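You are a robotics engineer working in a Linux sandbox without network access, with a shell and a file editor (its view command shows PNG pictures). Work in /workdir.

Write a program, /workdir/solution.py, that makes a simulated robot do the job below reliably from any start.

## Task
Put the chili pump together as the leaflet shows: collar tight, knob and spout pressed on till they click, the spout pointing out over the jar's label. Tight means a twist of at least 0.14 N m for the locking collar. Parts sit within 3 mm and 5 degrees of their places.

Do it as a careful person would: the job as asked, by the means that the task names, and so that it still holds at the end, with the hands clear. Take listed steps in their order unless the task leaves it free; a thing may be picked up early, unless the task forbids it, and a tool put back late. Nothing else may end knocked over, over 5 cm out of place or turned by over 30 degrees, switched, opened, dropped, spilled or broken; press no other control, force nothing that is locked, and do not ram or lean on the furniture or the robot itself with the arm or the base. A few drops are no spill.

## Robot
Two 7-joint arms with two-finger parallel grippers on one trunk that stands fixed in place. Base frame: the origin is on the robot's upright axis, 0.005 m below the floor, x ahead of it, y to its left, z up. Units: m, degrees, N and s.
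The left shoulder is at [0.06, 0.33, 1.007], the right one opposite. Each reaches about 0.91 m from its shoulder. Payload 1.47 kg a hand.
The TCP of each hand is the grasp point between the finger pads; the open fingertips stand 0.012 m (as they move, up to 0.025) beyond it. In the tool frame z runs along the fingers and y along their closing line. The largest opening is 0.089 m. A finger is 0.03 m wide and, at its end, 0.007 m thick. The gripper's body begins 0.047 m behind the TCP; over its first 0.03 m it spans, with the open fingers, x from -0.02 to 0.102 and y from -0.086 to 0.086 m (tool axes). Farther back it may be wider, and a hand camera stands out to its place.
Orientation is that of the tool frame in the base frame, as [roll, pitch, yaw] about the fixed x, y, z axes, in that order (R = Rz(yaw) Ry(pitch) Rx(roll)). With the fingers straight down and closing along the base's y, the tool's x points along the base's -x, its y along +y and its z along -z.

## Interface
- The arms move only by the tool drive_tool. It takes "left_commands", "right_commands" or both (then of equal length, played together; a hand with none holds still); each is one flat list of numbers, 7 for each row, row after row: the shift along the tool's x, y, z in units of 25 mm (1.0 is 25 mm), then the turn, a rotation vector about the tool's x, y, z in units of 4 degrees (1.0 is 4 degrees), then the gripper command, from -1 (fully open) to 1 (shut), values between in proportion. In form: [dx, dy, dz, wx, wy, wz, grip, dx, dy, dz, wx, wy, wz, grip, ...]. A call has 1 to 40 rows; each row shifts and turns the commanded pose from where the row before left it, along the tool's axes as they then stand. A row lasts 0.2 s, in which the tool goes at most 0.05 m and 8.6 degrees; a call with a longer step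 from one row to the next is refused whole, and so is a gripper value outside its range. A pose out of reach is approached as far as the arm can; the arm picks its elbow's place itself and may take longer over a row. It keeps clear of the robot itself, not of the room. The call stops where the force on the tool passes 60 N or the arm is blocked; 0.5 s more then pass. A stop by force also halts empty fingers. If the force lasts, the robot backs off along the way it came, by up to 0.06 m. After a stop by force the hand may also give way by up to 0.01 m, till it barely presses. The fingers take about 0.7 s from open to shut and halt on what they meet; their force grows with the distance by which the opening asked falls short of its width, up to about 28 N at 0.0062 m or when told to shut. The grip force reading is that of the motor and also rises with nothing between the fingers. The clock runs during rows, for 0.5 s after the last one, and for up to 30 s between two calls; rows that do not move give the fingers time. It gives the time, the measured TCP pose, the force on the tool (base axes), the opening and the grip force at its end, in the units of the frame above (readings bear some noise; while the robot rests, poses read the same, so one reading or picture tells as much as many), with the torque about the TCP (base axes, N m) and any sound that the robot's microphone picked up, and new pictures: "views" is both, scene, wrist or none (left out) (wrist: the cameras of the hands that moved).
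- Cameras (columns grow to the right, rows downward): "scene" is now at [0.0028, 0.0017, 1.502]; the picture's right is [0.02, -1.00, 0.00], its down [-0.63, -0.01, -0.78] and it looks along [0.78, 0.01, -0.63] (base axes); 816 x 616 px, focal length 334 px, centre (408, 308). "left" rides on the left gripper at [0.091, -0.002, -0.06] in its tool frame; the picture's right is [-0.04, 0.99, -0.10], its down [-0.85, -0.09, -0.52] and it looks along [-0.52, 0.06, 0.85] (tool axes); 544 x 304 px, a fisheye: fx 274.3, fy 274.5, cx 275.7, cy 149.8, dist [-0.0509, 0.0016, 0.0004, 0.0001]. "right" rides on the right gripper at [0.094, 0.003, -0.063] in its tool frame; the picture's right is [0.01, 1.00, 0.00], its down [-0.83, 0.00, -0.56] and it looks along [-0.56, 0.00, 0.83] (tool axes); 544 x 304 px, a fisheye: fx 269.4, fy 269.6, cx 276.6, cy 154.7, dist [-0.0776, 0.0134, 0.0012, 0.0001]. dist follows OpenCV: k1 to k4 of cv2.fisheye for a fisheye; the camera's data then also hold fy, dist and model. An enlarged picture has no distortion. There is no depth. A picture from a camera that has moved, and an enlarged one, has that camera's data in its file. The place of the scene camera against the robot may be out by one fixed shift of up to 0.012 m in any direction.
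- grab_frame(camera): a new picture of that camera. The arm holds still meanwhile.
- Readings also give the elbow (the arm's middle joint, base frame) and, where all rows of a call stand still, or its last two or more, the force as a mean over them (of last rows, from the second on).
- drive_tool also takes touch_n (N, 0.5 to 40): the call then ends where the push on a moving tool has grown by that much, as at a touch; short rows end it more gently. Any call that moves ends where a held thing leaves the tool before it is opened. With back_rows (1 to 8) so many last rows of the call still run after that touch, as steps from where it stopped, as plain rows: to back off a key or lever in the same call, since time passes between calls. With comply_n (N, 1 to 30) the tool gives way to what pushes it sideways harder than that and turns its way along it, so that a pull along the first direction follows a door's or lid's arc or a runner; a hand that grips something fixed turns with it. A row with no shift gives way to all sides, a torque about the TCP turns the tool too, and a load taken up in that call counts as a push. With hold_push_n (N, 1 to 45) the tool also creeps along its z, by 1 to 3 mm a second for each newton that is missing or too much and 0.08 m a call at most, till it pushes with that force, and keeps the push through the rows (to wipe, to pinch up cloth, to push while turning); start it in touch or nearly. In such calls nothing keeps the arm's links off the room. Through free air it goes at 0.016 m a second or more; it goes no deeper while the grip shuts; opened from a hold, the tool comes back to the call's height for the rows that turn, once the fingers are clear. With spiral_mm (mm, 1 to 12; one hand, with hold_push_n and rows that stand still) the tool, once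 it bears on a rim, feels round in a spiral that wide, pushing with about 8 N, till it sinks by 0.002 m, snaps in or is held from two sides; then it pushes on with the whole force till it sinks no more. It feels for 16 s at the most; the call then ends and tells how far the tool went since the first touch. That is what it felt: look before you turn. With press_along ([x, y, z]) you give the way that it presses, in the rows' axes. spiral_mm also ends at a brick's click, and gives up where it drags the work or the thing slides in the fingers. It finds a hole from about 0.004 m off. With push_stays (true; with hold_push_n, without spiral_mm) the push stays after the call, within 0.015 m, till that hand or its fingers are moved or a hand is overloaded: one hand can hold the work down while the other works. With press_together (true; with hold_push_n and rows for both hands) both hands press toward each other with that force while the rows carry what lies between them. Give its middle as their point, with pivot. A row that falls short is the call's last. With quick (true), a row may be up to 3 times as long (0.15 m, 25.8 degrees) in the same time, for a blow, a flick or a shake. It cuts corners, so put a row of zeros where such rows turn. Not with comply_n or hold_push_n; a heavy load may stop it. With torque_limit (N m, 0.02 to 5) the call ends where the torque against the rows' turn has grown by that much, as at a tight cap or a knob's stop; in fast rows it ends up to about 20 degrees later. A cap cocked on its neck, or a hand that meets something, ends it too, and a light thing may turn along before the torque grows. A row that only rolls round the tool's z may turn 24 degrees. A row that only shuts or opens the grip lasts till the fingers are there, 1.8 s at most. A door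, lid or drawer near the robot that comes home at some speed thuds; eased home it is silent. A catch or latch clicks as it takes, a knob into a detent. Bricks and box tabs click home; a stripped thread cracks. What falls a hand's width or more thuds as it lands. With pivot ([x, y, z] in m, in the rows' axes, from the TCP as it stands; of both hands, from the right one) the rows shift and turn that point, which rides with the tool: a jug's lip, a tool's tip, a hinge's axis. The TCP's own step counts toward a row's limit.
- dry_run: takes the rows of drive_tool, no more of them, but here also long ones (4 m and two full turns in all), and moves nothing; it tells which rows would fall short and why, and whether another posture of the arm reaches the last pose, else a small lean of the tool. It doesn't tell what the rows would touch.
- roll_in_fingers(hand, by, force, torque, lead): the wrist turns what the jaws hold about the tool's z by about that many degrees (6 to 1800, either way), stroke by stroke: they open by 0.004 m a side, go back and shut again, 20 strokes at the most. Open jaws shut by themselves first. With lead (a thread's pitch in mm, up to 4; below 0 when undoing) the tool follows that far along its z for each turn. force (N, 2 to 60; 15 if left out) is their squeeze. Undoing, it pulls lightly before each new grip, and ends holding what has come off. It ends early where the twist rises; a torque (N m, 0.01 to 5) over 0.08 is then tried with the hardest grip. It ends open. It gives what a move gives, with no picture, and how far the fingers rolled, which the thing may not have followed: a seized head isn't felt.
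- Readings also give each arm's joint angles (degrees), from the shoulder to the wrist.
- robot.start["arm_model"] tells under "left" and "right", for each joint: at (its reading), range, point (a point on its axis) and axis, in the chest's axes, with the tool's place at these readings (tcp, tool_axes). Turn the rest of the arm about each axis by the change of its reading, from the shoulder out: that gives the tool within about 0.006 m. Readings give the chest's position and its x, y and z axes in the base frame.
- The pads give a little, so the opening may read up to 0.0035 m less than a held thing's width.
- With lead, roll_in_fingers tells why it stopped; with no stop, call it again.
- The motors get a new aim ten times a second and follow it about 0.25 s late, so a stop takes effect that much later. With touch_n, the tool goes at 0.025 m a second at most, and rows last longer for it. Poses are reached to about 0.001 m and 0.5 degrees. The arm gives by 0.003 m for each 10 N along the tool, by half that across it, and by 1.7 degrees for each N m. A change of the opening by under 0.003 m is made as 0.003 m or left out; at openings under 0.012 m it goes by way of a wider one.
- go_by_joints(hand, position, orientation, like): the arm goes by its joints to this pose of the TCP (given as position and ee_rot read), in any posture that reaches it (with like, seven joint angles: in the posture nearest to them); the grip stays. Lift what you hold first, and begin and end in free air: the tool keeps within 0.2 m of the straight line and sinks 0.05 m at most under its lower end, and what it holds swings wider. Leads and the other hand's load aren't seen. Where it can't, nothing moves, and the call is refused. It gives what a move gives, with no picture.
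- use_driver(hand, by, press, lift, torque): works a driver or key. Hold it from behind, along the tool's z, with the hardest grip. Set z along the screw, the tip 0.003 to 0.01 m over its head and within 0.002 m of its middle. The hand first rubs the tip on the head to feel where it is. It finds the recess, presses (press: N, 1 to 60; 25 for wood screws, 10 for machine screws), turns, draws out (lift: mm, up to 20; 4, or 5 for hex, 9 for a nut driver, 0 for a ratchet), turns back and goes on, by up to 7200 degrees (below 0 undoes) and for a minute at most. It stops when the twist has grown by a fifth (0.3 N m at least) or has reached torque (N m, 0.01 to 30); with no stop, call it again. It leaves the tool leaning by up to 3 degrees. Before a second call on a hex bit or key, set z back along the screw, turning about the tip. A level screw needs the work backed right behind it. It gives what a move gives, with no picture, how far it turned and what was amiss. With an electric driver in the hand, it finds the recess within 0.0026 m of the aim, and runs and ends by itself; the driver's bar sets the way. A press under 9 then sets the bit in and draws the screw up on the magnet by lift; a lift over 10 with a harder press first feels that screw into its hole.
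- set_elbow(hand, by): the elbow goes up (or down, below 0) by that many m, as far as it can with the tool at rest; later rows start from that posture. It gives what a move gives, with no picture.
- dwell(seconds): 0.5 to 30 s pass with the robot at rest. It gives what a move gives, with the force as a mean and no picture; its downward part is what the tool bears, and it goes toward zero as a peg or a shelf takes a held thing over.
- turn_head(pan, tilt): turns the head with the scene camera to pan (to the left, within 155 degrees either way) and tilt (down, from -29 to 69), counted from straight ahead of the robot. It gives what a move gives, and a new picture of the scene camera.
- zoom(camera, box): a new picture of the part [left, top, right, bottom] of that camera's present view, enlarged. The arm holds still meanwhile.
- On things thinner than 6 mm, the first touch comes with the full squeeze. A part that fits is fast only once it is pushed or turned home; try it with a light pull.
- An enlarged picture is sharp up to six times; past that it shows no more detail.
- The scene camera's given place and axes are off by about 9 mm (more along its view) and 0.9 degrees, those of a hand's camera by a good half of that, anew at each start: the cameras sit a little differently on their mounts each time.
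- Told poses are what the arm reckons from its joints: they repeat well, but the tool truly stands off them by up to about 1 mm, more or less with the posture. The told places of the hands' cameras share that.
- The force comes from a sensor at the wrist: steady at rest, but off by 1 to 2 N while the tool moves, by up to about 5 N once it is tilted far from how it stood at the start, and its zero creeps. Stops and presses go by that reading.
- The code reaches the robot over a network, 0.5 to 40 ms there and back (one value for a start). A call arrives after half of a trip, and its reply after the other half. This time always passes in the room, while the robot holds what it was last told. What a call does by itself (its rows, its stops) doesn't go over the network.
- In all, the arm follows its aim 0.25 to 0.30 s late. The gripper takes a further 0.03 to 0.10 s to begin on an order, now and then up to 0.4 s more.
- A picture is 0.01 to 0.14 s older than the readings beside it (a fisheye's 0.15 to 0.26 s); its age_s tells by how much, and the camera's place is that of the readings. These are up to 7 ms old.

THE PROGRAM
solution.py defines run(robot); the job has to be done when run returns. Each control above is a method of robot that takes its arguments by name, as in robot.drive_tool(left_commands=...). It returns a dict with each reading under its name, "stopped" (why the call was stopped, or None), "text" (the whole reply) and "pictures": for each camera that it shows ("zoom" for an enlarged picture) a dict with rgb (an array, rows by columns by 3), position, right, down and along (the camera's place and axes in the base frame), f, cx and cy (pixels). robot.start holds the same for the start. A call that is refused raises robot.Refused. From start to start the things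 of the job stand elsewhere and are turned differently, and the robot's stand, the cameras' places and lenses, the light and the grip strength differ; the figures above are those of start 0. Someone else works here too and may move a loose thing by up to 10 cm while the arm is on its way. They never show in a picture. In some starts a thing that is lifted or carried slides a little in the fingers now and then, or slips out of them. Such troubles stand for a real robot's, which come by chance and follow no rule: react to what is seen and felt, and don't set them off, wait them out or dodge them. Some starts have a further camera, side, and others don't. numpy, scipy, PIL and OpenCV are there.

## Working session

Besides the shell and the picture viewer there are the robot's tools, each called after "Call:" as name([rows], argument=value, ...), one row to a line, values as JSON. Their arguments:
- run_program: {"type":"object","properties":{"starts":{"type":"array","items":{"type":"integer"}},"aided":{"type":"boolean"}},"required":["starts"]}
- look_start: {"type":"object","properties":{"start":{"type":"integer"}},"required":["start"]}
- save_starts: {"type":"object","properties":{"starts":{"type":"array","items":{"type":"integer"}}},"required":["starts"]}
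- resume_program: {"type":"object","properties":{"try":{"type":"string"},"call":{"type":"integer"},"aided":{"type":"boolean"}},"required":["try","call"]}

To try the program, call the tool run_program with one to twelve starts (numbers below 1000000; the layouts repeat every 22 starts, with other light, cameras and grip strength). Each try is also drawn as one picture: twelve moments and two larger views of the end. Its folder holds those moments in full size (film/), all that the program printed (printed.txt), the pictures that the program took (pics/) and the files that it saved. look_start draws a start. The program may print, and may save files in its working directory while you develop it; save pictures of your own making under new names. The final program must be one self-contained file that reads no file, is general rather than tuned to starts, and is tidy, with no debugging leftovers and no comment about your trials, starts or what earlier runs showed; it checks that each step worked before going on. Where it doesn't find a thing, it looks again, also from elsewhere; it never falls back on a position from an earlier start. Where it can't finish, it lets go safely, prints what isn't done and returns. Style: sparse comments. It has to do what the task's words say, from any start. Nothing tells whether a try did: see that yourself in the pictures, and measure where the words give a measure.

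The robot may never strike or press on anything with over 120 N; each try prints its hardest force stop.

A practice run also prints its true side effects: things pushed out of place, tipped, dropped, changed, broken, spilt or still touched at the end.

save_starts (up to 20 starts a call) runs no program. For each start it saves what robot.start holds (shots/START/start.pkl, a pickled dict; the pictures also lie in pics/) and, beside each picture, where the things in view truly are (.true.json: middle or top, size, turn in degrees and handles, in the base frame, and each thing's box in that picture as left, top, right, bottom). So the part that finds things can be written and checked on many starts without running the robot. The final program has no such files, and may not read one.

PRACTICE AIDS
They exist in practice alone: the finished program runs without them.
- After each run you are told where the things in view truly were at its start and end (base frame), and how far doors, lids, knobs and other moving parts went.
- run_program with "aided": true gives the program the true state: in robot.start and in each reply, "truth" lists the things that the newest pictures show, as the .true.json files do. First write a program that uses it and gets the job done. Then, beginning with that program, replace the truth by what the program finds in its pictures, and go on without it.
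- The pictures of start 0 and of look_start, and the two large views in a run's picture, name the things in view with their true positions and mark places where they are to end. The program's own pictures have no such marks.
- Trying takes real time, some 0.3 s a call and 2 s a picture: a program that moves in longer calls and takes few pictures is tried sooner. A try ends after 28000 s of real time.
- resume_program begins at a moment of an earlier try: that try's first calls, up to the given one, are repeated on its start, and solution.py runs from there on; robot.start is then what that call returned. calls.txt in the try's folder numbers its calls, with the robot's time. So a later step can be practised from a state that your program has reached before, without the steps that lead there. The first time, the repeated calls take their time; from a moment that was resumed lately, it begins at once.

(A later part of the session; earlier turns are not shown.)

```bash
cd /workdir && cat src/i_eyes.py
```

```text
# ---------------------------------------------------------------- finding things

SURE, LIKELY = 0.58, 0.45  # shares of a thing's edges that must show
LABEL = np.array(list(itertools.product(np.linspace(-0.035, 0.035, 9), [-0.071], np.linspace(0.05, 0.09, 6))))


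def rests(name, usual):
    """The ways in which a thing may be tilted as it lies."""
    if usual:
        return ON_ITS_SIDE if name == 'spout' else [np.eye(4)]
    if name in ROUND:
        return [turn('y', a) for a in ((25, 75, 90, 105) if name == 'plunger' else (22, 90, 160, 180))]
    if name == 'spout':
        return [np.eye(4)] + [turn('y', b) @ turn('z', a) for a in (-20, 20) for b in (-115, -80, 80, 115)]
    if name == 'body':
        return [turn(axis, s * a) for axis in 'xy' for s in (-1, 1) for a in (20, 42, 62, 82, 103, 125, 148)]
    return []


def doubt_of(name):
    return (0.006, 0.006, 0.004, *(10 if name in ORDER else 0.3,) * 2, 8)


def trial(thing, views, others, reaches):
    """Fits a guess without keeping any change to the cameras; tells how well it shows."""
    stands = [view.camera.pose for view in views]
    fit([thing], views, reaches, others)
    score = agreement(thing, views, others)
    for view, stand in zip(views, stands):
        view.camera.pose = stand
    return score


class Eyes:
    def __init__(self, rig, world):
        self.rig, self.world = rig, world
        self.whites = {}

    def calibrate_hand(self, arm):
        """Finds how a hand's camera truly sits, from how it sees its own fingers."""
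        rig, views = self.rig, []
        for width, sides in ((0.02, [0]), (0.055, [-1, 1]), (OPEN, [-1, 1])):
            rig.grip(arm, width)
            width, tool = rig.width(arm), rig.tool(arm)
            for side in sides:
                view = rig.zoom(arm.name, apply(tool, (0, side * (width / 2 + 0.004), fingertip(width) - 0.016)), 0.034)
                if view:
                    view.marks, view.screens = [Thing('fingers', finger_outline(width), np.eye(4))], []
                    views.append(view)
        camera = Thing(arm.name, None, rig.mounts[arm.name], (0.006,) * 3 + (0.6,) * 3)
        for view in views:
            view.camera = camera
        camera.pose = shift(*-best_shift([(view, view.marks[0]) for view in views], 0.02, 0.00125)) @ camera.pose
        fit([], views, (0.0015, 0.001, 0.0006, 0.0004, 0.0003))
        if np.mean([agreement(view.marks[0], [view]) for view in views]) < LIKELY:
            return False
        rig.corrections[arm.name] = inv(rig.mounts[arm.name]) @ camera.pose
        return True

    def find_board(self):
        """The blue board's known size also tells how high the table is."""
        view = self.rig.overview()
        width, height = view.size
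        white = np.median(view.rgb[height // 4:height // 2, width // 3:2 * width // 3].reshape(-1, 3), axis=0)
        blue = cv2.morphologyEx(colours(view, white)['blue'].astype(np.uint8), cv2.MORPH_OPEN, np.ones((3, 3)))
        _, labels, stats, _ = cv2.connectedComponentsWithStats(blue)
        for label in 1 + np.argsort(-stats[1:, cv2.CC_STAT_AREA])[:8]:
            flat = view.on_level(np.argwhere(labels == label)[:, ::-1], view.camera.at[2] - 1) - view.camera.at
            centre, sides, yaw = cv2.minAreaRect(flat[:, :2].astype(np.float32))
            toward = np.r_[centre, -1] * 2 * BOARD_HALF[0] / max(*sides, 1e-6)
            if 0.55 * max(sides) < min(sides) < 0.9 * max(sides) and 0.6 < norm(toward) < 1.4:
                views = [self.rig.zoom('scene', view.camera.at + toward, 0.2)]
                T = shift(*view.camera.at + toward - BOARD_TOP * UP) @ turn('z', yaw + 90 * (sides[1] > sides[0]))
                boards = [Thing('board', SHAPES['board'], T @ spin, (0.03, 0.03, 0.03, 0.1, 0.1, 8)) for spin in spins((0, 180))]
                scores = [trial(board, views, (), (0.015, 0.008, 0.004, 0.002, 0.001)) for board in boards]
                if max(scores) > LIKELY:
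                    self.world.things['board'] = boards[np.argmax(scores)]
                    return True
        return False

    def find_table(self):
        """The table begins at the strongest straight edge before the board, and goes on as far as its plain colour."""
        world, view, board = self.world, self.rig.overview(), self.world.things['board']
        spots = np.stack(np.meshgrid(np.arange(0.2, 1.2, 0.004), np.arange(-1.1, 1.1, 0.004), [board.at[2]]), -1)[:, :, 0]
        pixels = view.project(spots)[0]
        above, seen = view.sample(view.blurred(1.2), pixels), view.holds(pixels)
        for screen in view.screens:
            seen[seen] = ~screen.hides(spots[seen], view.camera.at, 0.01)
        near, edges = seen & (norm(spots - board.at) < 0.5), []
        brightening = np.gradient(above.sum(-1), axis=1)[near]
        for axes in spins(np.arange(-40, 40, 0.5))[:, :2, :2]:
            steps, depths = np.histogram((spots[near] - board.at)[:, :2] @ axes[:, 0], 50, (-0.45, -0.05), weights=brightening)
            edges.append((steps.max(), board.at[:2] + depths[steps.argmax() + 1] * axes[:, 0], axes))
        _, origin, axes = max(edges, key=lambda edge: edge[0])
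        depth, side = np.moveaxis((spots[..., :2] - origin) @ axes, -1, 0)
        rough = cv2.morphologyEx(above, cv2.MORPH_GRADIENT, np.ones((3, 3))).max(-1)
        plain = seen & (depth > 0) & (rough < 3 + 2 * np.percentile(rough[near & (depth > 0)], 30))
        count, labels = cv2.connectedComponents(cv2.morphologyEx(plain.astype(np.uint8), cv2.MORPH_OPEN, np.ones((5, 5))))
        top = labels == 1 + np.bincount(labels[near], minlength=2)[1:].argmax()
        colour = above[top].mean(0)
        for patch in (labels == label for label in range(1, count)):
            if patch.sum() > 400 and depth[patch].min() < 0.05 and angle(above[patch].mean(0), colour) < 3:
                top |= patch
        top |= norm(spots - board.at) < 0.35
        world.set_table([origin + axes @ (d, s) for d in (0, depth[top].max()) for s in (side[top].min(), side[top].max())])

    def match_cameras(self):
        """Brings the head's camera into line with those of the hands, by what all three see."""
        rig, world = self.rig, self.world
        board, things = world.things['board'], world.besides('leaflet')
        views = rig.shoot((board.at + world.things.get('jar', board).middle) / 2, 0.26)
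        scene, *hands = views
        error = best_shift([(view, board) for view in hands], 0.056, 0.004) if len(things) == 1 else np.zeros(3)
        for item in [*things, scene.camera]:
            item.pose, item.doubt = shift(*error) @ item.pose, (0.02,) * 3 + doubt_of(item.name)[3:]
        scene.camera.doubt = (0.012,) * 3 + (2,) * 3
        fit(things, views, (0.008, 0.005, 0.003, 0.002, 0.0015, 0.001))
        if agreement(board, hands, things) < 0.35:
            return False
        rig.corrections['scene'] = inv(camera_pose(rig.lenses['scene'])) @ scene.camera.pose
        self.find_table()
        for view in views:
            pixels = view.project(view.visible(world.ground(board.at, 0.5, 0.02), things))[0]
            self.whites[view.camera.name] = np.median(view.sample(view.rgb, pixels), axis=0)
        return True

    def tint(self, thing, views):
        """How far the knob is red and the collar dark where they are thought to be."""
        colour = {'knob': 'red', 'collar': 'dark'}.get(thing.name)
        if not colour:
            return 1
        points = thing.point(thing.shape.middle + 0.6 * (thing.shape.points - thing.shape.middle))
        seen = []
        for view in views:
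            pixels = view.project(view.visible(points, self.world.besides(thing.name)))[0]
            seen += list(view.sample(colours(view, self.whites.get(view.camera.name, 128))[colour].astype(np.float32), pixels))
        return min(1, 2 * np.sum(seen) / (len(seen) + 1))

    def score(self, thing, views):
        others = self.world.besides(thing.name)
        score = trial(thing, views, others, search_step(thing.shape) * np.array([1.5, 1, 0.5, 0.25]))
        solid = [other for other in others if other.name in ('jar', 'body', 'board', 'leaflet', *self.world.fitted)]
        sunk = -self.world.clearance(thing.point(thing.shape.points), solid).min()
        return score * self.tint(thing, views) * np.clip(1.5 - sunk / 0.012, 0, 1)

    def best_guess(self, name, views, tilts, centre, radius, height=None):
        world, best = self.world, (0, None)
        spots = world.ground(centre, radius, search_step(SHAPES[name]))
        if height is not None:
            spots[:, 2] = height
        for view in views:
            lift = 0.4 * SHAPES[name].radius * UP
            for T in search(view, name, tilts, view.visible(spots + lift, world.besides(name, 'board')) - lift):
                thing = Thing(name, SHAPES[name], T, doubt_of(name))
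                best = max(best, (self.score(thing, views), thing), key=lambda guess: guess[0])
            if best[0] > SURE:
                break
        return best

    def close_views(self, thing):
        return self.rig.shoot(thing.middle, max(0.05, 1.15 * thing.shape.radius))

    def check(self, thing):
        """Takes a fresh, close look at a thing and refines its pose; tells how well it shows."""
        views, others = self.close_views(thing), self.world.besides(thing.name)
        thing.doubt, thing.doubt_axes = doubt_of(thing.name), np.eye(3)
        score = trial(thing, views, others, (0.005, 0.003, 0.0015, 0.0008, 0.0005))
        if thing.name in ('collar', 'knob') and thing.middle[2] < self.world.level + 0.15:
            over = make(thing.name, thing.pose @ shift(z=2 * thing.shape.halves[0, 2]) @ DOWN)
            if sum(view.support(over, others) - view.support(thing, others) for view in views) @ (-0.5, 1) > 0:
                thing.pose = over.pose  # only the holes tell which way up it lies
        if angle(thing.pose[:3, 2], UP) < 2:
            thing.pose = shift(*thing.middle) @ pose(levelled(thing.pose)[:3, :3]) @ shift(*-thing.shape.middle)
        return score * self.tint(thing, views)

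    def confirm(self, name):
        """Whether a thing is still where it was last seen."""
        thing = copy.copy(self.world.things.get(name))
        if thing and self.check(thing) > SURE:
            self.world.things[name] = thing
            return True
        return False

    def compare(self, part, height):
        """Judges a part and what it goes into in the same pictures; gives them if the latter shows well."""
        world = self.world
        base = copy.copy(world.things['jar' if part.name == 'body' else 'body'])
        base.doubt, base.doubt_axes = doubt_of('jar'), np.eye(3)
        views = self.rig.shoot(apply(world.seat(part.name), UP * height), 0.14 if part.name == 'body' else 0.085)
        fit([part, base], views, (0.006, 0.003, 0.0015, 0.0008, 0.0005), world.besides(base.name, part.name))
        if agreement(base, views, world.besides()) > LIKELY:
            world.things[base.name] = base
            world.reseat()
            return views

    def seek(self, name, centre, radius, usual, height=None):
        """Searches fresh pictures around a point; gives the score and the best guess."""
        score, thing = self.best_guess(name, self.rig.shoot(centre, radius), rests(name, usual), centre, 1.4 * radius, height)
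        return (self.check(thing), thing) if score > 0.35 else (0, None)

    def read_label(self):
        """Turns the jar's frame so that its -y side has the label; tells whether that could be seen."""
        jar, votes = self.world.things['jar'], 0
        for view, side in itertools.product(self.close_views(jar), (1, -1)):
            points = view.visible(jar.point(LABEL * [1, side, 1]), self.world.things.values())
            if len(points) > 15:
                red = view.sample(colours(view, self.whites.get(view.camera.name, 128))['red'].astype(np.float32), view.project(points)[0])
                facing = unit(view.camera.at - points[0]) @ jar.pose[:3, 1] * -side
                votes += side * facing * len(points) / len(LABEL) * (min(red.mean(), 0.45) / 0.15 - 1)
        if votes < 0:
            jar.pose = jar.pose @ turn('z', 180)
        return abs(votes) > 0.3
```

```bash
cd /workdir && cat src/a_geom.py src/b_shapes.py
```

```text
"""Assembles the chili pump: body, plunger, collar, knob and spout, in the leaflet's order.

Parts are found by matching their outlines in the pictures, and every move is checked
against a model of the arms and of what was seen. Units: metres, degrees, newtons.
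"""
import contextlib
import copy
import functools
import itertools
import re

import cv2
import numpy as np
from scipy.linalg import block_diag
from scipy.spatial import ConvexHull
from scipy.spatial.transform import Rotation

UP = np.array([0.0, 0.0, 1.0])


# ---------------------------------------------------------------- poses

def pose(rot=None, at=(0, 0, 0)):
    T = np.eye(4)
    T[:3, 3] = at
    if rot is not None:
        T[:3, :3] = rot
    return T


def shift(x=0.0, y=0.0, z=0.0):
    return pose(at=(x, y, z))


def turn(axis, degrees):
    c, s = np.cos(np.radians(degrees)), np.sin(np.radians(degrees))
    i, j = {'x': (1, 2), 'y': (2, 0), 'z': (0, 1)}[axis]
    T = np.eye(4)
    T[i, i], T[i, j], T[j, i], T[j, j] = c, -s, s, c
    return T


def spins(degrees):
    return np.array([turn('z', a) for a in degrees])


def inv(T):
    return np.linalg.inv(T)


def apply(T, points):
    """The points as placed by one pose, or by each of many."""
    return np.asarray(points) @ np.swapaxes(T[..., :3, :3], -1, -2) + (T[:3, 3] if T.ndim == 2 else T[..., None, :3, 3])


def norm(v):
    return np.sqrt(np.sum(np.square(v), axis=-1))


def unit(v):
    return np.asarray(v) / (norm(v)[..., None] + 1e-12)


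def wrap(degrees):
    return (degrees + 180) % 360 - 180


def heading(v):
    return np.degrees(np.arctan2(v[1], v[0]))


def angle(a, b):
    return np.degrees(np.arccos(np.clip(np.sum(unit(a) * unit(b), axis=-1), -1, 1)))


def rotation(vector):
    return Rotation.from_rotvec(vector).as_matrix()


def rotvec(R):
    return Rotation.from_matrix(R).as_rotvec()


def swing(a, b):
    """The shortest rotation vector that takes direction a to direction b."""
    return unit(np.cross(a, b)) * np.radians(angle(a, b))


def nudged(T, step):
    return pose(rotation(step[3:]) @ T[:3, :3], T[:3, 3] + step[:3])


def offset(T, origin):
    return np.r_[T[:3, 3] - origin[:3, 3], rotvec(T[:3, :3] @ origin[:3, :3].T)]


def levelled(T):
    return pose(rotation(swing(T[:3, 2], UP)) @ T[:3, :3], T[:3, 3])


# ---------------------------------------------------------------- shapes

class Shape:
    """Boxes and cylinders, with sample points of the edges that a camera can see on them."""

    def __init__(self, spacing):
        self.spacing = spacing
        self.frames = np.zeros((0, 4, 4))
        self.halves = np.zeros((0, 3))
        self.round = np.zeros(0, bool)
        self.edges = np.zeros((0, 7))  # point, direction, signed radius of a limb about it

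    def solid(self, T, half, is_round=False):
        self.frames = np.concatenate([self.frames, [inv(T)]])
        self.halves = np.vstack([self.halves, half])
        self.round = np.append(self.round, is_round)
        return self

    def line(self, a, b, radius=0.0):
        a, b = np.array(a, float), np.array(b, float)
        n = max(1, round(norm(b - a) / self.spacing))
        rows = [[*(a + (b - a) * (i + 0.5) / n), *unit(b - a), radius] for i in range(n)]
        self.edges = np.vstack([self.edges, rows])
        return self

    def ring(self, radius, z, x=0.0, y=0.0):
        turns = np.linspace(0, 2 * np.pi, max(12, round(2 * np.pi * radius / self.spacing)), endpoint=False)
        rows = [[x + radius * c, y + radius * s, z, -s, c, 0, 0] for c, s in zip(np.cos(turns), np.sin(turns))]
        self.edges = np.vstack([self.edges, rows])
        return self

    def rectangle(self, half_x, half_y, z, y=0.0, corner=0.003):
        for s in (-1, 1):
            self.line((s * half_x, y - half_y + corner, z), (s * half_x, y + half_y - corner, z))
            self.line((corner - half_x, y + s * half_y, z), (half_x - corner, y + s * half_y, z))
        return self

    def block(self, xs, ys, zs):
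        ends = np.array([xs, ys, zs], float)
        return self.solid(shift(*ends.mean(1)), np.ptp(ends, axis=1) / 2)

    def rod(self, a, b, radius, outline=True):
        a, b = np.array(a, float), np.array(b, float)
        self.solid(pose(rotation(swing(UP, b - a)), (a + b) / 2), [radius, radius, norm(b - a) / 2], True)
        return self.line(a, b, radius).line(a, b, -radius) if outline else self

    def drum(self, radius, low, high, x=0.0, y=0.0):
        return self.rod((x, y, low), (x, y, high), radius).ring(radius, low, x, y).ring(radius, high, x, y)

    def joined(self, other, T):
        both = copy.copy(self)
        both.frames = np.concatenate([self.frames, other.frames @ inv(T)])
        both.halves, both.round = np.vstack([self.halves, other.halves]), np.append(self.round, other.round)
        edges = np.c_[apply(T, other.edges[:, :3]), other.edges[:, 3:6] @ T[:3, :3].T, other.edges[:, 6]]
        both.edges = np.vstack([self.edges, edges])
        return both

    def local(self, points):
        return points @ self.frames[:, :3, :3].transpose(0, 2, 1) + self.frames[:, None, :3, 3]

    def distance(self, points):
        """Signed distance of points, given in the shape's frame."""
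        p = np.abs(self.local(points))
        p[self.round, :, 0] = np.hypot(p[self.round, :, 0], p[self.round, :, 1])
        p[self.round, :, 1] = -1
        p -= self.halves[:, None]
        return (norm(np.maximum(p, 0)) + np.minimum(p.max(-1), 0)).min(0)

    def hides(self, points, eye, grow):
        p = self.local(points)
        d = self.local(eye[None]) - p
        d[np.abs(d) < 1e-9] = 1e-9
        half = np.maximum(self.halves + grow, 1e-4)[:, None]
        near, far = (-np.sign(d) * half - p) / d, (np.sign(d) * half - p) / d
        flat_p, flat_d = p[self.round, :, :2], d[self.round, :, :2]
        a, b = (flat_d ** 2).sum(-1), (flat_p * flat_d).sum(-1)
        root = np.sqrt(np.maximum(b * b - a * ((flat_p ** 2).sum(-1) - half[self.round, :, 0] ** 2), 0))
        near[self.round, :, :2] = ((-b - root) / a)[..., None]
        far[self.round, :, :2] = ((-b + root) / a)[..., None]
        return (np.minimum(far.min(-1), 1) > np.maximum(near.max(-1), 0)).any(0)

    def outline(self, eye):
        """Edge points as seen from the eye; those of round limbs move to the silhouette."""
        points, along, radius = self.edges[:, :3], self.edges[:, 3:6], self.edges[:, 6:]
        toward = eye - points
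        toward -= along * (toward * along).sum(1, keepdims=True)
        sine = np.minimum(np.abs(radius) / (norm(toward)[:, None] + 1e-9), 1)
        toward = unit(toward)
        return points + np.abs(radius) * sine * toward + radius * np.sqrt(1 - sine ** 2) * np.cross(along, toward)

    def skin(self, spacing):
        """Points all over the surface."""
        found = []
        for frame, half, is_round in zip(self.frames, self.halves, self.round):
            xs, ys, zs = (np.linspace(-h, h, int(np.ceil(2 * h / spacing)) + 1) for h in half)
            if is_round:
                turns = np.linspace(0, 2 * np.pi, max(8, int(2 * np.pi * half[0] / spacing)), endpoint=False)
                p = [(half[0] * np.cos(a), half[0] * np.sin(a), z) for a in turns for z in zs]
                p = np.array(p + [(0, 0, -half[2]), (0, 0, half[2])])
            else:
                p = np.array(list(itertools.product(xs, ys, zs)))
                p = p[(np.abs(p) > half - 1e-9).any(1)]
            found.append(apply(inv(frame), p))
        found = np.vstack(found)
        return found[self.distance(found) > -0.001]

    def hull(self):
        return self.skin(1)

    def middle(self):
        return (self.hull.min(0) + self.hull.max(0)) / 2

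    def radius(self):
        return norm(self.hull - self.middle).max()

    def points(self):
        return self.skin(0.003 + self.radius / 8)


class Thing:
    """A shape at a pose, with how far that pose may be off (x, y, z, then degrees about them)."""

    def __init__(self, name, shape, T, doubt=(0.01, 0.01, 0.01, 10, 10, 10)):
        self.name, self.shape, self.pose, self.doubt = name, shape, T, doubt
        self.doubt_axes = np.eye(3)

    @property
    def at(self):
        return self.pose[:3, 3]

    @property
    def middle(self):
        return self.point(self.shape.middle)

    def point(self, local):
        return apply(self.pose, local)

    def stiffness(self):
        axes = np.kron(np.eye(2), self.doubt_axes) / (np.r_[self.doubt[:3], np.radians(self.doubt[3:])] + 1e-6)
        return axes @ axes.T

    def distance(self, points):
        return self.shape.distance(apply(inv(self.pose), points))

    def hides(self, points, eye, grow):
        back = inv(self.pose)
        hidden = norm(np.cross(unit(points - eye), self.middle - eye)) < 1.1 * self.shape.radius
        if hidden.any():
            hidden[hidden] = self.shape.hides(apply(back, points[hidden]), apply(back, eye), grow)
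        return hidden


# Each part's frame has z up as assembled. The label, the nipple and the spout lie toward -y.
JAR_HEIGHT = 0.125
LIP, PLATE_UNDER, PLATE_TOP, BARREL_TOP = 0.103, 0.109, 0.112, 0.162
BARREL_Y, NIPPLE_Y = 0.025, -0.035
NIPPLE_FOOT, NIPPLE_TOP = 0.117, 0.130
BOARD_HALF, BOARD_TOP = (0.125, 0.09), 0.010
BOARD_PEGS = ((0.0175, 0.028, 0.020, 0.045), (0.0058, 0.026, 0.095, 0.050), (0.005, 0.034, 0.095, -0.015))
ORDER = ('body', 'plunger', 'collar', 'knob', 'spout')
ROUND = ('plunger', 'collar', 'knob')
ON_ITS_SIDE = [turn('y', 99), turn('y', -99)]  # how the spout lies
# The body's place is given against the jar, the others' against the body.
SEATS = {'body': shift(z=JAR_HEIGHT - PLATE_UNDER), 'plunger': shift(0, BARREL_Y, 0.113),
         'collar': shift(0, BARREL_Y, 0.149), 'knob': shift(0, BARREL_Y, 0.200), 'spout': shift(0, NIPPLE_Y, NIPPLE_FOOT)}
# How far above its place a part begins to enter.
ENTRY = {'body': PLATE_UNDER, 'plunger': 0.050, 'collar': 0.063, 'knob': 0.012, 'spout': 0.013}
SPOUT_PATH = np.array([(0, y, z) for y, z in [
    (0, 24), (0, 44.3), (-1.1, 49.3), (-4.1, 53.3), (-8.5, 55.8), (-13.5, 56.2),
    (-53.4, 51.1), (-57.1, 50), (-60.1, 47.9), (-62.4, 45), (-63.7, 41.5), (-66, 30)]]) / 1000


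def jar_shape():
    shape = Shape(0.003).block((-0.048, 0.048), (-0.068, 0.068), (0, 0.003))
    shape.rectangle(0.0498, 0.0698, 0.1245, corner=0.006).rectangle(0.0479, 0.0679, 0.1245, corner=0.006)
    shape.rectangle(0.05, 0.07, 0.0005, corner=0.006)
    for s in (-1, 1):
        shape.block((s * 0.0498, s * 0.0479), (-0.067, 0.067), (0, 0.1245))
        shape.block((-0.047, 0.047), (s * 0.0698, s * 0.0679), (0, 0.1245))
        for t in (-1, 1):
            shape.rod((s * 0.045, t * 0.065, 0.003), (s * 0.045, t * 0.065, 0.122), 0.005)
    return shape


def body_shape():
    shape = Shape(0.004).block((-0.0277, 0.0277), (-0.0517, 0.0477), (0, 0.0137))
    shape.rectangle(0.0277, 0.0497, 0.0005, -0.002).rectangle(0.0277, 0.0497, 0.0137, -0.002)
    shape.rod((0, BARREL_Y, 0.014), (0, BARREL_Y, LIP), 0.016).rod((0, NIPPLE_Y, 0.014), (0, NIPPLE_Y, LIP), 0.007)
    shape.block((-0.046, 0.046), (-0.066, 0.066), (LIP, PLATE_UNDER))
    shape.block((-0.0517, 0.0517), (-0.0717, 0.0717), (PLATE_UNDER + 0.0003, PLATE_TOP - 0.0003))
    shape.rectangle(0.0517, 0.0717, PLATE_UNDER + 0.0003).rectangle(0.0517, 0.0717, PLATE_TOP - 0.0003)
    shape.spacing = 0.002
    shape.drum(0.016, PLATE_TOP, BARREL_TOP, 0, BARREL_Y).ring(0.0128, BARREL_TOP, 0, BARREL_Y)
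    shape.spacing = 0.0015
    shape.drum(0.011, PLATE_TOP, NIPPLE_FOOT, 0, NIPPLE_Y)
    shape.rod((0, NIPPLE_Y, NIPPLE_FOOT), (0, NIPPLE_Y, NIPPLE_TOP - 0.001), 0.006)
    return shape.ring(0.006, NIPPLE_FOOT, 0, NIPPLE_Y).ring(0.0057, NIPPLE_TOP, 0, NIPPLE_Y)


def plunger_shape():
    shape = Shape(0.002).drum(0.012, 0.0005, 0.010).drum(0.012, 0.042, 0.045)
    shape.rod((0, 0, 0.010), (0, 0, 0.042), 0.0085, False)
    return shape.rod((0, 0, 0.045), (0, 0, 0.099), 0.004).ring(0.0036, 0.0996)


def collar_shape():
    return Shape(0.002).drum(0.022, 0, 0.019).ring(0.0046, 0.019).ring(0.017, 0)


def knob_shape():
    return Shape(0.002).drum(0.018, 0, 0.0175).rod((0, 0, 0.0175), (0, 0, 0.022), 0.011, False).ring(0.005, 0)


def spout_shape():
    shape = Shape(0.002).drum(0.011, 0, 0.020).ring(0.0077, 0).rod((0, 0, 0.02), (0, 0, 0.024), 0.006, False)
    for a, b in zip(SPOUT_PATH, SPOUT_PATH[1:]):
        shape.rod(a, b, 0.00495)
    return shape


def board_shape():
    shape = Shape(0.006).block((-0.1245, 0.1245), (-0.0895, 0.0895), (0, BOARD_TOP - 0.0003))
    shape.rectangle(0.1245, 0.0895, BOARD_TOP - 0.001, corner=0.006).rectangle(0.1245, 0.0895, 0, corner=0.006)
    shape.spacing = 0.003
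    for radius, top, x, y in BOARD_PEGS:
        shape.drum(radius, BOARD_TOP, top, x, y)
    return shape


def leaflet_shape():
    shape = Shape(0.008).block((-0.21, 0.21), (0.002, 0.19), (0, 0.002))
    sheet = shift(z=0.002) @ turn('x', 60)
    shape.solid(sheet @ shift(0, 0.151, -0.002), (0.21, 0.151, 0.002))
    for x, top in ((-0.21, 0.302), (-0.105, 0.27), (0, 0.27), (0.105, 0.27), (0.21, 0.302)):
        shape.line(*apply(sheet, [(x, 0, 0), (x, top, 0)]))
    for y in (0, 0.302):
        shape.line(*apply(sheet, [(-0.21, y, 0), (0.21, y, 0)]))
    return shape.line((0.21, 0, 0.002), (0.21, 0.19, 0.002)).line((-0.21, 0.19, 0.002), (0.21, 0.19, 0.002))


def fingertip(width):
    """How far the fingertips stand beyond the TCP: they swing on links as they close."""
    return np.sqrt(0.055 ** 2 - (width / 2 - 0.009) ** 2) - 0.030


def finger_outline(width):
    shape, tip = Shape(0.0011), fingertip(width)
    for s in (-1, 1):
        pad, plate, back = s * width / 2, s * (width / 2 + 0.00691), s * (width / 2 + 0.01391)
        shape.block((-0.014, 0.015), (pad + s * 0.0003, plate), (tip - 0.044, tip - 0.0015))
        shape.line((-0.01434, pad, tip - 0.036), (-0.01434, pad, tip - 0.006))
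        shape.line((-0.011, pad, tip - 0.00036), (0.011, pad, tip - 0.00036))
        shape.line((0.01607, plate, tip - 0.014), (0.01607, plate, tip - 0.004))
        shape.line((0.015, pad + s * 0.0025, tip - 0.0003), (0.015, pad + s * 0.006, tip - 0.0003))
        shape.line((0.008, back, tip - 0.028), (0.008, back, tip - 0.012))
        shape.line((0.007, pad + s * 0.010, tip - 0.0092), (0.007, pad + s * 0.0135, tip - 0.0092))
    return shape


SHAPES = {'jar': jar_shape(), 'body': body_shape(), 'plunger': plunger_shape(), 'collar': collar_shape(),
          'knob': knob_shape(), 'spout': spout_shape(), 'board': board_shape(), 'leaflet': leaflet_shape()}
SHAPES['pump'] = SHAPES['jar'].joined(SHAPES['body'], SEATS['body'])
```

```bash
cd /workdir && cat src/c_fit.py src/d_search.py src/h_rig.py
```

```text
# ---------------------------------------------------------------- fitting shapes to pictures

class View:
    """A picture without distortion. Views from one stand share a camera, whose pose may be refined."""

    def __init__(self, picture, camera):
        self.rgb = np.ascontiguousarray(picture['rgb'])
        self.f = picture['f']
        self.centre = np.array([picture['cx'], picture['cy']]) - 0.5
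        self.size = np.array(self.rgb.shape[1::-1])
        self.camera = camera
        self.screens = []  # the robot's own parts that may be in the way
        self.marks = []  # things whose place is known for sure
        self.blurs = {}

    def blurred(self, sigma):
        if sigma not in self.blurs:
            self.blurs[sigma] = cv2.GaussianBlur(np.sqrt(self.rgb.astype(np.float32) + 10) * 22, (0, 0), sigma)
        return self.blurs[sigma]

    def project(self, points):
        p = (np.asarray(points) - self.camera.at) @ self.camera.pose[:3, :3]
        depth = np.maximum(p[..., 2], 1e-4)
        return p[..., :2] / depth[..., None] * self.f + self.centre, depth

    def rays(self, pixels):
        flat = (np.asarray(pixels) - self.centre) / self.f
        return np.concatenate([flat, np.ones_like(flat[..., :1])], -1) @ self.camera.pose[:3, :3].T

    def on_level(self, pixels, z):
        rays = self.rays(pixels)
        return self.camera.at + rays * ((z - self.camera.at[2]) / np.minimum(rays[..., 2], -1e-3))[..., None]

    def holds(self, pixels, margin=3):
        return ((pixels > margin) & (pixels < self.size - 1 - margin)).all(-1)

    def sample(self, image, pixels):
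        count = pixels.size // 2
        maps = np.resize(pixels.astype(np.float32), (count // 256 + 1, 256, 2))
        got = cv2.remap(image, maps, None, cv2.INTER_LINEAR, borderMode=cv2.BORDER_REPLICATE)
        return got.reshape(-1, *image.shape[2:])[:count].reshape(pixels.shape[:-1] + image.shape[2:])

    def visible(self, points, things):
        points = points[self.holds(self.project(points)[0])]
        for thing in [*things, *self.screens]:
            points = points[~thing.hides(points, self.camera.at, -0.0002)]
        return points

    def trace(self, thing, others=()):
        """The thing's visible edge points: their numbers, places, pixels, picture normals and depths."""
        eye = apply(inv(thing.pose), self.camera.at)
        local = thing.shape.outline(eye)
        points = thing.point(local)
        pixels, depth = self.project(points)
        along = self.project(points + 1e-4 * thing.shape.edges[:, 3:6] @ thing.pose[:3, :3].T)[0] - pixels
        keep = np.flatnonzero(self.holds(pixels) & (norm(along) > 0.25e-4 * self.f / depth))
        keep = keep[~thing.shape.hides(local[keep], eye, -0.0003)]
        for other in [*others, *self.screens]:
            if other.name != thing.name and len(keep):
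                keep = keep[~other.hides(points[keep], self.camera.at, -0.0002)]
        return keep, points[keep], pixels[keep], unit(along[keep])[:, ::-1] * [1, -1], depth[keep]

    def edges_near(self, pixels, normals, reach):
        """The four strongest edges that cross each normal within reach: offsets (pixels) and strengths."""
        step = 1 if reach < 16 else 2 if reach < 48 else 4
        ticks = np.arange(-int(reach / step) - 3, int(reach / step) + 4) * step
        along = normals[:, None, None, ::-1] * [1, -1] * (np.arange(-2, 3) * 1.5 * step)[:, None, None]
        grid = pixels[:, None, None] + along + normals[:, None, None] * ticks[:, None]
        strip = self.sample(self.blurred(0.7 * step), grid)
        across = norm(strip[:, :, 2:].mean(1) - strip[:, :, :-2].mean(1))
        askew = norm(strip[:, 3:, 1:-1].mean(1) - strip[:, :2, 1:-1].mean(1)) / 2.25
        left, mid, right = across[:, :-2], across[:, 1:-1], across[:, 2:]
        strength = mid ** 2 / (mid ** 2 + 8 ** 2) * (1 + mid / (mid + 60)) / 1.5
        strength *= (mid > left) & (mid >= right) & (mid > 3)
        strength *= np.exp(-(askew[:, 1:-1] / (0.45 * mid + 0.5)) ** 2)
        place = ticks[2:-2] + step * 0.5 * (right - left) / np.maximum(2 * mid - left - right, 1e-6)
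        best = np.argsort(-strength, axis=1)[:, :4]
        strength = np.take_along_axis(strength, best, 1)
        return np.take_along_axis(place, best, 1) * (strength > 0), strength

    def support(self, thing, others=()):
        """How many edge points of the thing should show, and how many of them do."""
        _, _, pixels, normals, depth = self.trace(thing, others)
        if not len(pixels):
            return np.zeros(2)
        tolerance = 0.8 + 0.0004 * self.f / np.median(depth)
        place, strength = self.edges_near(pixels, normals, tolerance + 2)
        return np.array([len(pixels), np.minimum((strength * (np.abs(place) < tolerance)).max(1) / 0.35, 1).sum()])


def agreement(thing, views, others=()):
    expected, met = sum(view.support(thing, others) for view in views)
    return met / (expected + 8)


def fit(things, views, reaches=(0.008, 0.004, 0.002, 0.001), others=()):
    """Moves things and cameras, as far as their doubts allow, till the outlines lie on the pictures' edges."""
    free = list(things) + list({id(view.camera): view.camera for view in views}.values())
    column = {id(item): 6 * k for k, item in enumerate(free)}
    priors = [item.pose for item in free]
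    stiffness = block_diag(*[item.stiffness() for item in free])
    for reach in reaches:
        rows = []
        for view, thing in [(view, thing) for view in views for thing in [*things, *view.marks]]:
            _, points, pixels, normals, depth = view.trace(thing, [*things, *others])
            if len(points) < 6:
                continue
            scale = view.f / np.median(depth)
            place, strength = view.edges_near(pixels, normals, reach * scale + 1.5)
            slant = ((pixels - view.centre) * normals).sum(1) / view.f
            slope = np.c_[normals, -slant] @ view.camera.pose[:3, :3].T * (view.f / depth)[:, None]
            jacobian = np.zeros((len(points), 6 * len(free)))
            for item, sign in ((thing, 1), (view.camera, -1)):
                if id(item) in column:
                    k = column[id(item)]
                    jacobian[:, k:k + 6] = sign * np.c_[slope, np.cross(points - item.at, slope)]
            rows.append((jacobian, place, strength, np.full(len(points), scale)))
        if not rows:
            return
        jacobian, place, strength, scale = (np.concatenate(part) for part in zip(*rows))
        drift = np.concatenate([offset(item.pose, prior) for item, prior in zip(free, priors)])
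        step = np.zeros_like(drift)
        for share in (0.7, 0.7, 0.5, 0.5, 0.35, 0.35, 0.25, 0.25):
            width = (reach * scale + 1.5) * share
            likely = strength * np.exp(-0.5 * ((place - (jacobian @ step)[:, None]) / width[:, None]) ** 2)
            total = likely.sum(1)
            target = (likely * place).sum(1) / (total + 1e-9)
            weight = total / (total + 0.25) / (2 * width) ** 2
            step = np.linalg.solve(jacobian.T @ (jacobian * weight[:, None]) + stiffness,
                                   jacobian.T @ (weight * target) - stiffness @ drift)
        for k, item in enumerate(free):
            item.pose = nudged(item.pose, step[6 * k:6 * k + 6])


# ---------------------------------------------------------------- searching pictures

def edge_maps(view, spread):
    """For eight directions, stacked: how near each pixel is to an edge of that direction."""
    image = view.blurred(max(0.8, round(spread / 4, 1)))
    dx, dy = cv2.Sobel(image, -1, 1, 0), cv2.Sobel(image, -1, 0, 1)
    xx, yy, xy = (dx * dx).sum(-1), (dy * dy).sum(-1), (dx * dy).sum(-1)
    size, direction = np.sqrt(xx + yy), 0.5 * np.arctan2(2 * xy, xx - yy)
    floor = max(2.5 * np.percentile(size, 35), 8)
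    thin = cv2.Canny(dx.astype(np.int16), dy.astype(np.int16), 0.5 * floor, floor, L2gradient=True) > 0
    strength = thin * size ** 2 / (size ** 2 + floor ** 2)
    maps = []
    for k in range(8):
        near = (strength * (np.abs(np.cos(direction - k * np.pi / 8)) > 0.945)).astype(np.float32)
        for i in range(int(np.ceil(spread))):
            near = np.maximum(near, cv2.dilate(near, None) * np.float32(1 - 0.6 / spread))
        maps.append(near)
    return np.vstack([np.pad((maps[k] - 0.4 * maps[k - 4])[1:-1, 1:-1], 1) for k in range(8)])


def match(view, maps, thing, moves):
    """How well the thing's outline meets edges after each of these shifts."""
    if len(moves) > 20000:
        return np.concatenate([match(view, maps, thing, half) for half in np.array_split(moves, 2)])
    _, points, _, normals, _ = view.trace(thing)
    if len(points) < 12:
        return np.zeros(len(moves))
    some = slice(None, None, 1 + len(points) // 110)
    layer = np.round(np.arctan2(normals[some, 1], normals[some, 0]) / np.pi * 8) % 8 * view.size[1]
    axes = view.camera.pose[:3, :3] * [view.f, view.f, 1]
    x, y, z = (np.add.outer(a, b, dtype=np.float32)
               for a, b in zip((moves @ axes).T, ((points[some] - view.camera.at) @ axes).T))
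    rows = np.clip(y / z + np.float32(view.centre[1]), 0, int(view.size[1]) - 1) + layer.astype(np.float32)
    return cv2.remap(maps, x / z + np.float32(view.centre[0]), rows, cv2.INTER_NEAREST).mean(1)


def best_shift(pairs, span, step):
    """The one shift that best lays each thing's outline on the edges in its view."""
    moves = np.array(list(itertools.product(np.arange(-span, span + step / 2, step), repeat=3)))
    total = 0
    for view, thing in pairs:
        spread = np.clip(1.5 * step * view.f / norm(thing.at - view.camera.at), 2, 20)
        total += match(view, edge_maps(view, spread), thing, moves)
    return moves[np.argmax(total)]


def resting(shape, T):
    """The turned shape with its middle over the origin and its lowest point at height zero."""
    return shift(*-apply(T, shape.middle)[:2], -apply(T, shape.points)[:, 2].min()) @ T


def search_step(shape):
    return 0.002 + 0.035 * shape.radius


def search(view, name, tilts, spots, count=8):
    """The likeliest poses of a thing that rests at one of the spots, tilted in one of these ways."""
    if not len(spots):
        return []
    shape, step = SHAPES[name], search_step(SHAPES[name])
    scale = view.f / np.median(view.project(spots)[1])
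    maps = edge_maps(view, np.clip(1.1 * step * scale, 2, 14))
    busy = cv2.blur(maps.reshape(8, -1, view.size[0]).max(0), (int(1.5 * shape.radius * scale) + 1,) * 2)
    spots = spots[view.sample(busy, view.project(spots + 0.4 * shape.radius * UP)[0]) > 0.15]
    groups = np.unique(np.floor(spots[:, :2] * scale / view.f / 0.2), axis=0, return_inverse=True)[1].ravel()
    found = []
    for tilt in tilts:
        is_round = name in ROUND and abs(tilt[2, 2]) > 0.99
        turns = 1 if is_round else 2 * round(0.55 * np.pi * shape.radius / step)
        for yaw in np.linspace(0, 360, turns, endpoint=False)[:turns // 2 if name == 'jar' else None]:
            stance = resting(shape, turn('z', yaw) @ tilt)
            for near in (spots[groups == group] for group in np.unique(groups)):
                scores = match(view, maps, Thing(name, shape, shift(*near.mean(0)) @ stance), near - near.mean(0))
                for _ in range(4 if is_round else 1):
                    best = scores.argmax()
                    found.append((scores[best], shift(*near[best]) @ stance))
                    scores = scores * (norm(near - near[best]) > 0.012)
    kept = []
    for score, T in sorted(found, key=lambda item: -item[0])[:40 * count]:
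        if len(kept) < count and score > 0.1 and all(gap(name, T, other) > 3 * step for other in kept):
            kept.append(T)
    return kept


def gap(name, A, B):
    """How far the ends of a thing lie apart in two poses."""
    ends = np.array([(0, 0, 1), (0, 0, -1)] + ([] if name in ROUND else [(0, 1, 0), (0, -1, 0)]))
    ends = SHAPES[name].middle * (UP if name in ROUND else 1) + 0.8 * SHAPES[name].radius * ends
    return norm(apply(A, ends) - apply(B, ends)).max()


def colours(view, white):
    """Masks of the blue, the red and the dark pixels."""
    r, g, b = (cv2.blur(view.rgb, (3, 3)) / white + 0.05).transpose(2, 0, 1)
    blue, red = b > 1.4 * r, r > 1.7 * g
    return {'blue': blue, 'red': red, 'dark': (np.maximum(r, b) < 0.75) & ~red}


# ---------------------------------------------------------------- talking to the robot

def camera_pose(picture):
    left, _, right = np.linalg.svd(np.transpose([picture['right'], picture['down'], picture['along']]))
    return pose(left @ right, picture['position'])


def straight(start, goal, length=0.005, degrees=2):
    change = offset(goal, start)
    steps = int(max(norm(change[:3]) / length, np.degrees(norm(change[3:])) / degrees)) + 1
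    return [nudged(start, change * k / steps) for k in range(steps + 1)]


class Rig:
    def __init__(self, robot):
        self.robot, self.state = robot, dict(robot.start)
        self.arms = [Arm(name, robot.start) for name in ('left', 'right')]
        self.grips = {arm: -1.0 for arm in self.arms}
        self.lenses = {name: robot.start['pictures'][name] for name in ('scene', 'left', 'right')}
        self.mounts = {arm.name: inv(self.tool(arm)) @ camera_pose(self.lenses[arm.name]) for arm in self.arms}
        self.corrections = {name: np.eye(4) for name in self.lenses}
        self.clicked = False

    def call(self, control, **arguments):
        try:
            reply = getattr(self.robot, control)(**arguments)
        except self.robot.Refused as refusal:
            raise Trouble(f'{control} was refused: {refusal}')
        self.state.update(reply)
        self.clicked |= bool(re.search('heard.*(click|snap)', reply['text']))
        return reply

    def reading(self, arm, what):
        return np.array(self.state[f'{arm.name}_{what}'])

    def tool(self, arm):
        return pose(Rotation.from_euler('xyz', self.reading(arm, 'ee_rot'), degrees=True).as_matrix(),
                    self.reading(arm, 'position'))

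    def width(self, arm):
        return float(self.reading(arm, 'gripper_width'))

    def gripper(self, arm):
        return gripper(round(self.width(arm) * 1000))

    def links(self, arm):
        return arm.links(self.reading(arm, 'joint angles'))

    def rows(self, arm, steps, **options):
        """Plays steps (shift, then rotation vector, in the tool's axes); tells why it stopped, if it did."""
        rows = [[*step[:3] / 0.025, *np.degrees(step[3:]) / 4, self.grips[arm]] for step in steps]
        for first in range(0, len(rows), 40):
            commands = {f'{arm.name}_commands': np.ravel(rows[first:first + 40]).tolist()}
            stopped = self.call('drive_tool', **commands, **options)['stopped']
            if stopped:
                return stopped

    def drive(self, arm, tools, **options):
        steps = [offset(inv(a) @ b, np.eye(4)) for a, b in zip(tools, tools[1:])]
        return self.rows(arm, [*steps, np.zeros(6)], **options)

    def swing_elbow(self, arm, postures):
        position, orientation = self.reading(arm, 'position').tolist(), self.reading(arm, 'ee_rot').tolist()
        for angles in postures:
            self.call('go_by_joints', hand=arm.name, position=position, orientation=orientation, like=angles.tolist())

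    def move(self, arm, goal):
        stopped = self.drive(arm, straight(self.tool(arm), goal, 0.012, 5))
        if stopped or norm(self.tool(arm)[:3, 3] - goal[:3, 3]) > 0.006:
            raise Trouble(stopped or 'the hand fell short')

    def creep(self, arm, goal, force, pace=0.003):
        """Goes slowly toward the goal till something resists with that force; tells the distance left."""
        left = np.inf
        for _ in range(6):
            stopped = self.drive(arm, straight(self.tool(arm), goal, pace), touch_n=force)
            before, left = left, norm(self.tool(arm)[:3, 3] - goal[:3, 3])
            if not stopped or before - left < 0.001:
                break
        return left

    def push(self, arm, force, steps=np.zeros((6, 6)), **options):
        """Plays steps while bearing down."""
        return self.rows(arm, steps, hold_push_n=force, press_along=(-self.tool(arm)[2, :3]).tolist(), **options)

    def torque(self, arm, centre):
        """The twist on the hand about the upright through a point."""
        return (self.reading(arm, 'torque') + np.cross(self.tool(arm)[:3, 3] - centre, self.reading(arm, 'force')))[2]

    def twist(self, arm, centre, degrees, force=0, **options):
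        """Turns the hand about the upright through a point; tells whether it was stopped."""
        tool, count = self.tool(arm), int(abs(degrees) / 7) + 1
        steps = [np.r_[0, 0, 0, np.radians(degrees / count) * tool[2, :3]]] * count + [np.zeros(6)] * 2
        options['pivot'] = apply(inv(tool), centre).tolist()
        return self.push(arm, force, steps, **options) if force else self.rows(arm, steps, **options)

    def grip(self, arm, width):
        self.grips[arm] = float(np.clip(1 - 2 * width / OPEN, -1, 1))
        self.rows(arm, np.zeros((2, 6)))

    def turn_head(self, point):
        toward = point - self.lenses['scene']['position']
        reply = self.call('turn_head', pan=float(heading(toward)), tilt=float(min(angle(toward, UP) - 90, 69)))
        self.lenses['scene'] = reply['pictures']['scene']

    def camera(self, name):
        for arm in self.arms:
            if arm.name == name:
                return self.tool(arm) @ self.mounts[name] @ self.corrections[name]
        return camera_pose(self.lenses[name]) @ self.corrections[name]

    def view(self, name, picture):
        camera = Thing(name, None, camera_pose(picture) @ self.corrections[name], (0.0002,) * 3 + (0.12,) * 3)
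        view = View(picture, camera)
        for arm in self.arms:
            view.screens += [Thing('gripper', self.gripper(arm).screen, self.tool(arm)), self.links(arm)]
        return view

    def overview(self):
        return self.view('scene', self.call('grab_frame', camera='scene')['pictures']['scene'])

    def zoom(self, name, point, radius):
        """An enlarged view around a point, or None if that camera does not face it."""
        lens, local = self.lenses[name], apply(inv(self.camera(name)), point)
        if local[2] < 0.02:
            return None
        size = np.array(lens['rgb'].shape[1::-1])
        half = max(radius / local[2], 50 / lens['f']) * (np.ones(2) if 'dist' in lens else size / size[1])
        flat = local[:2] / local[2] + half * np.array([(0, 0), (-1, -1), (1, -1), (1, 1), (-1, 1)])
        if 'dist' in lens:
            flat = cv2.fisheye.distortPoints(flat[None], np.eye(3), np.array(lens['dist'], float))[0]
        middle, *corners = flat * [lens['f'], lens.get('fy', lens['f'])] + [lens['cx'], lens['cy']]
        low, high = np.sort(corners, axis=0)[1:3]
        span = np.minimum(high - low, size)
        if (np.abs(middle - size / 2) > size / 2 + span / 4).any():
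            return None
        low = np.clip(low, 0, size - span)
        return self.view(name, self.call('zoom', camera=name, box=np.r_[low, low + span].round(1).tolist())['pictures']['zoom'])

    def shoot(self, point, radius):
        return [view for view in (self.zoom(name, point, radius) for name in self.lenses) if view]
```

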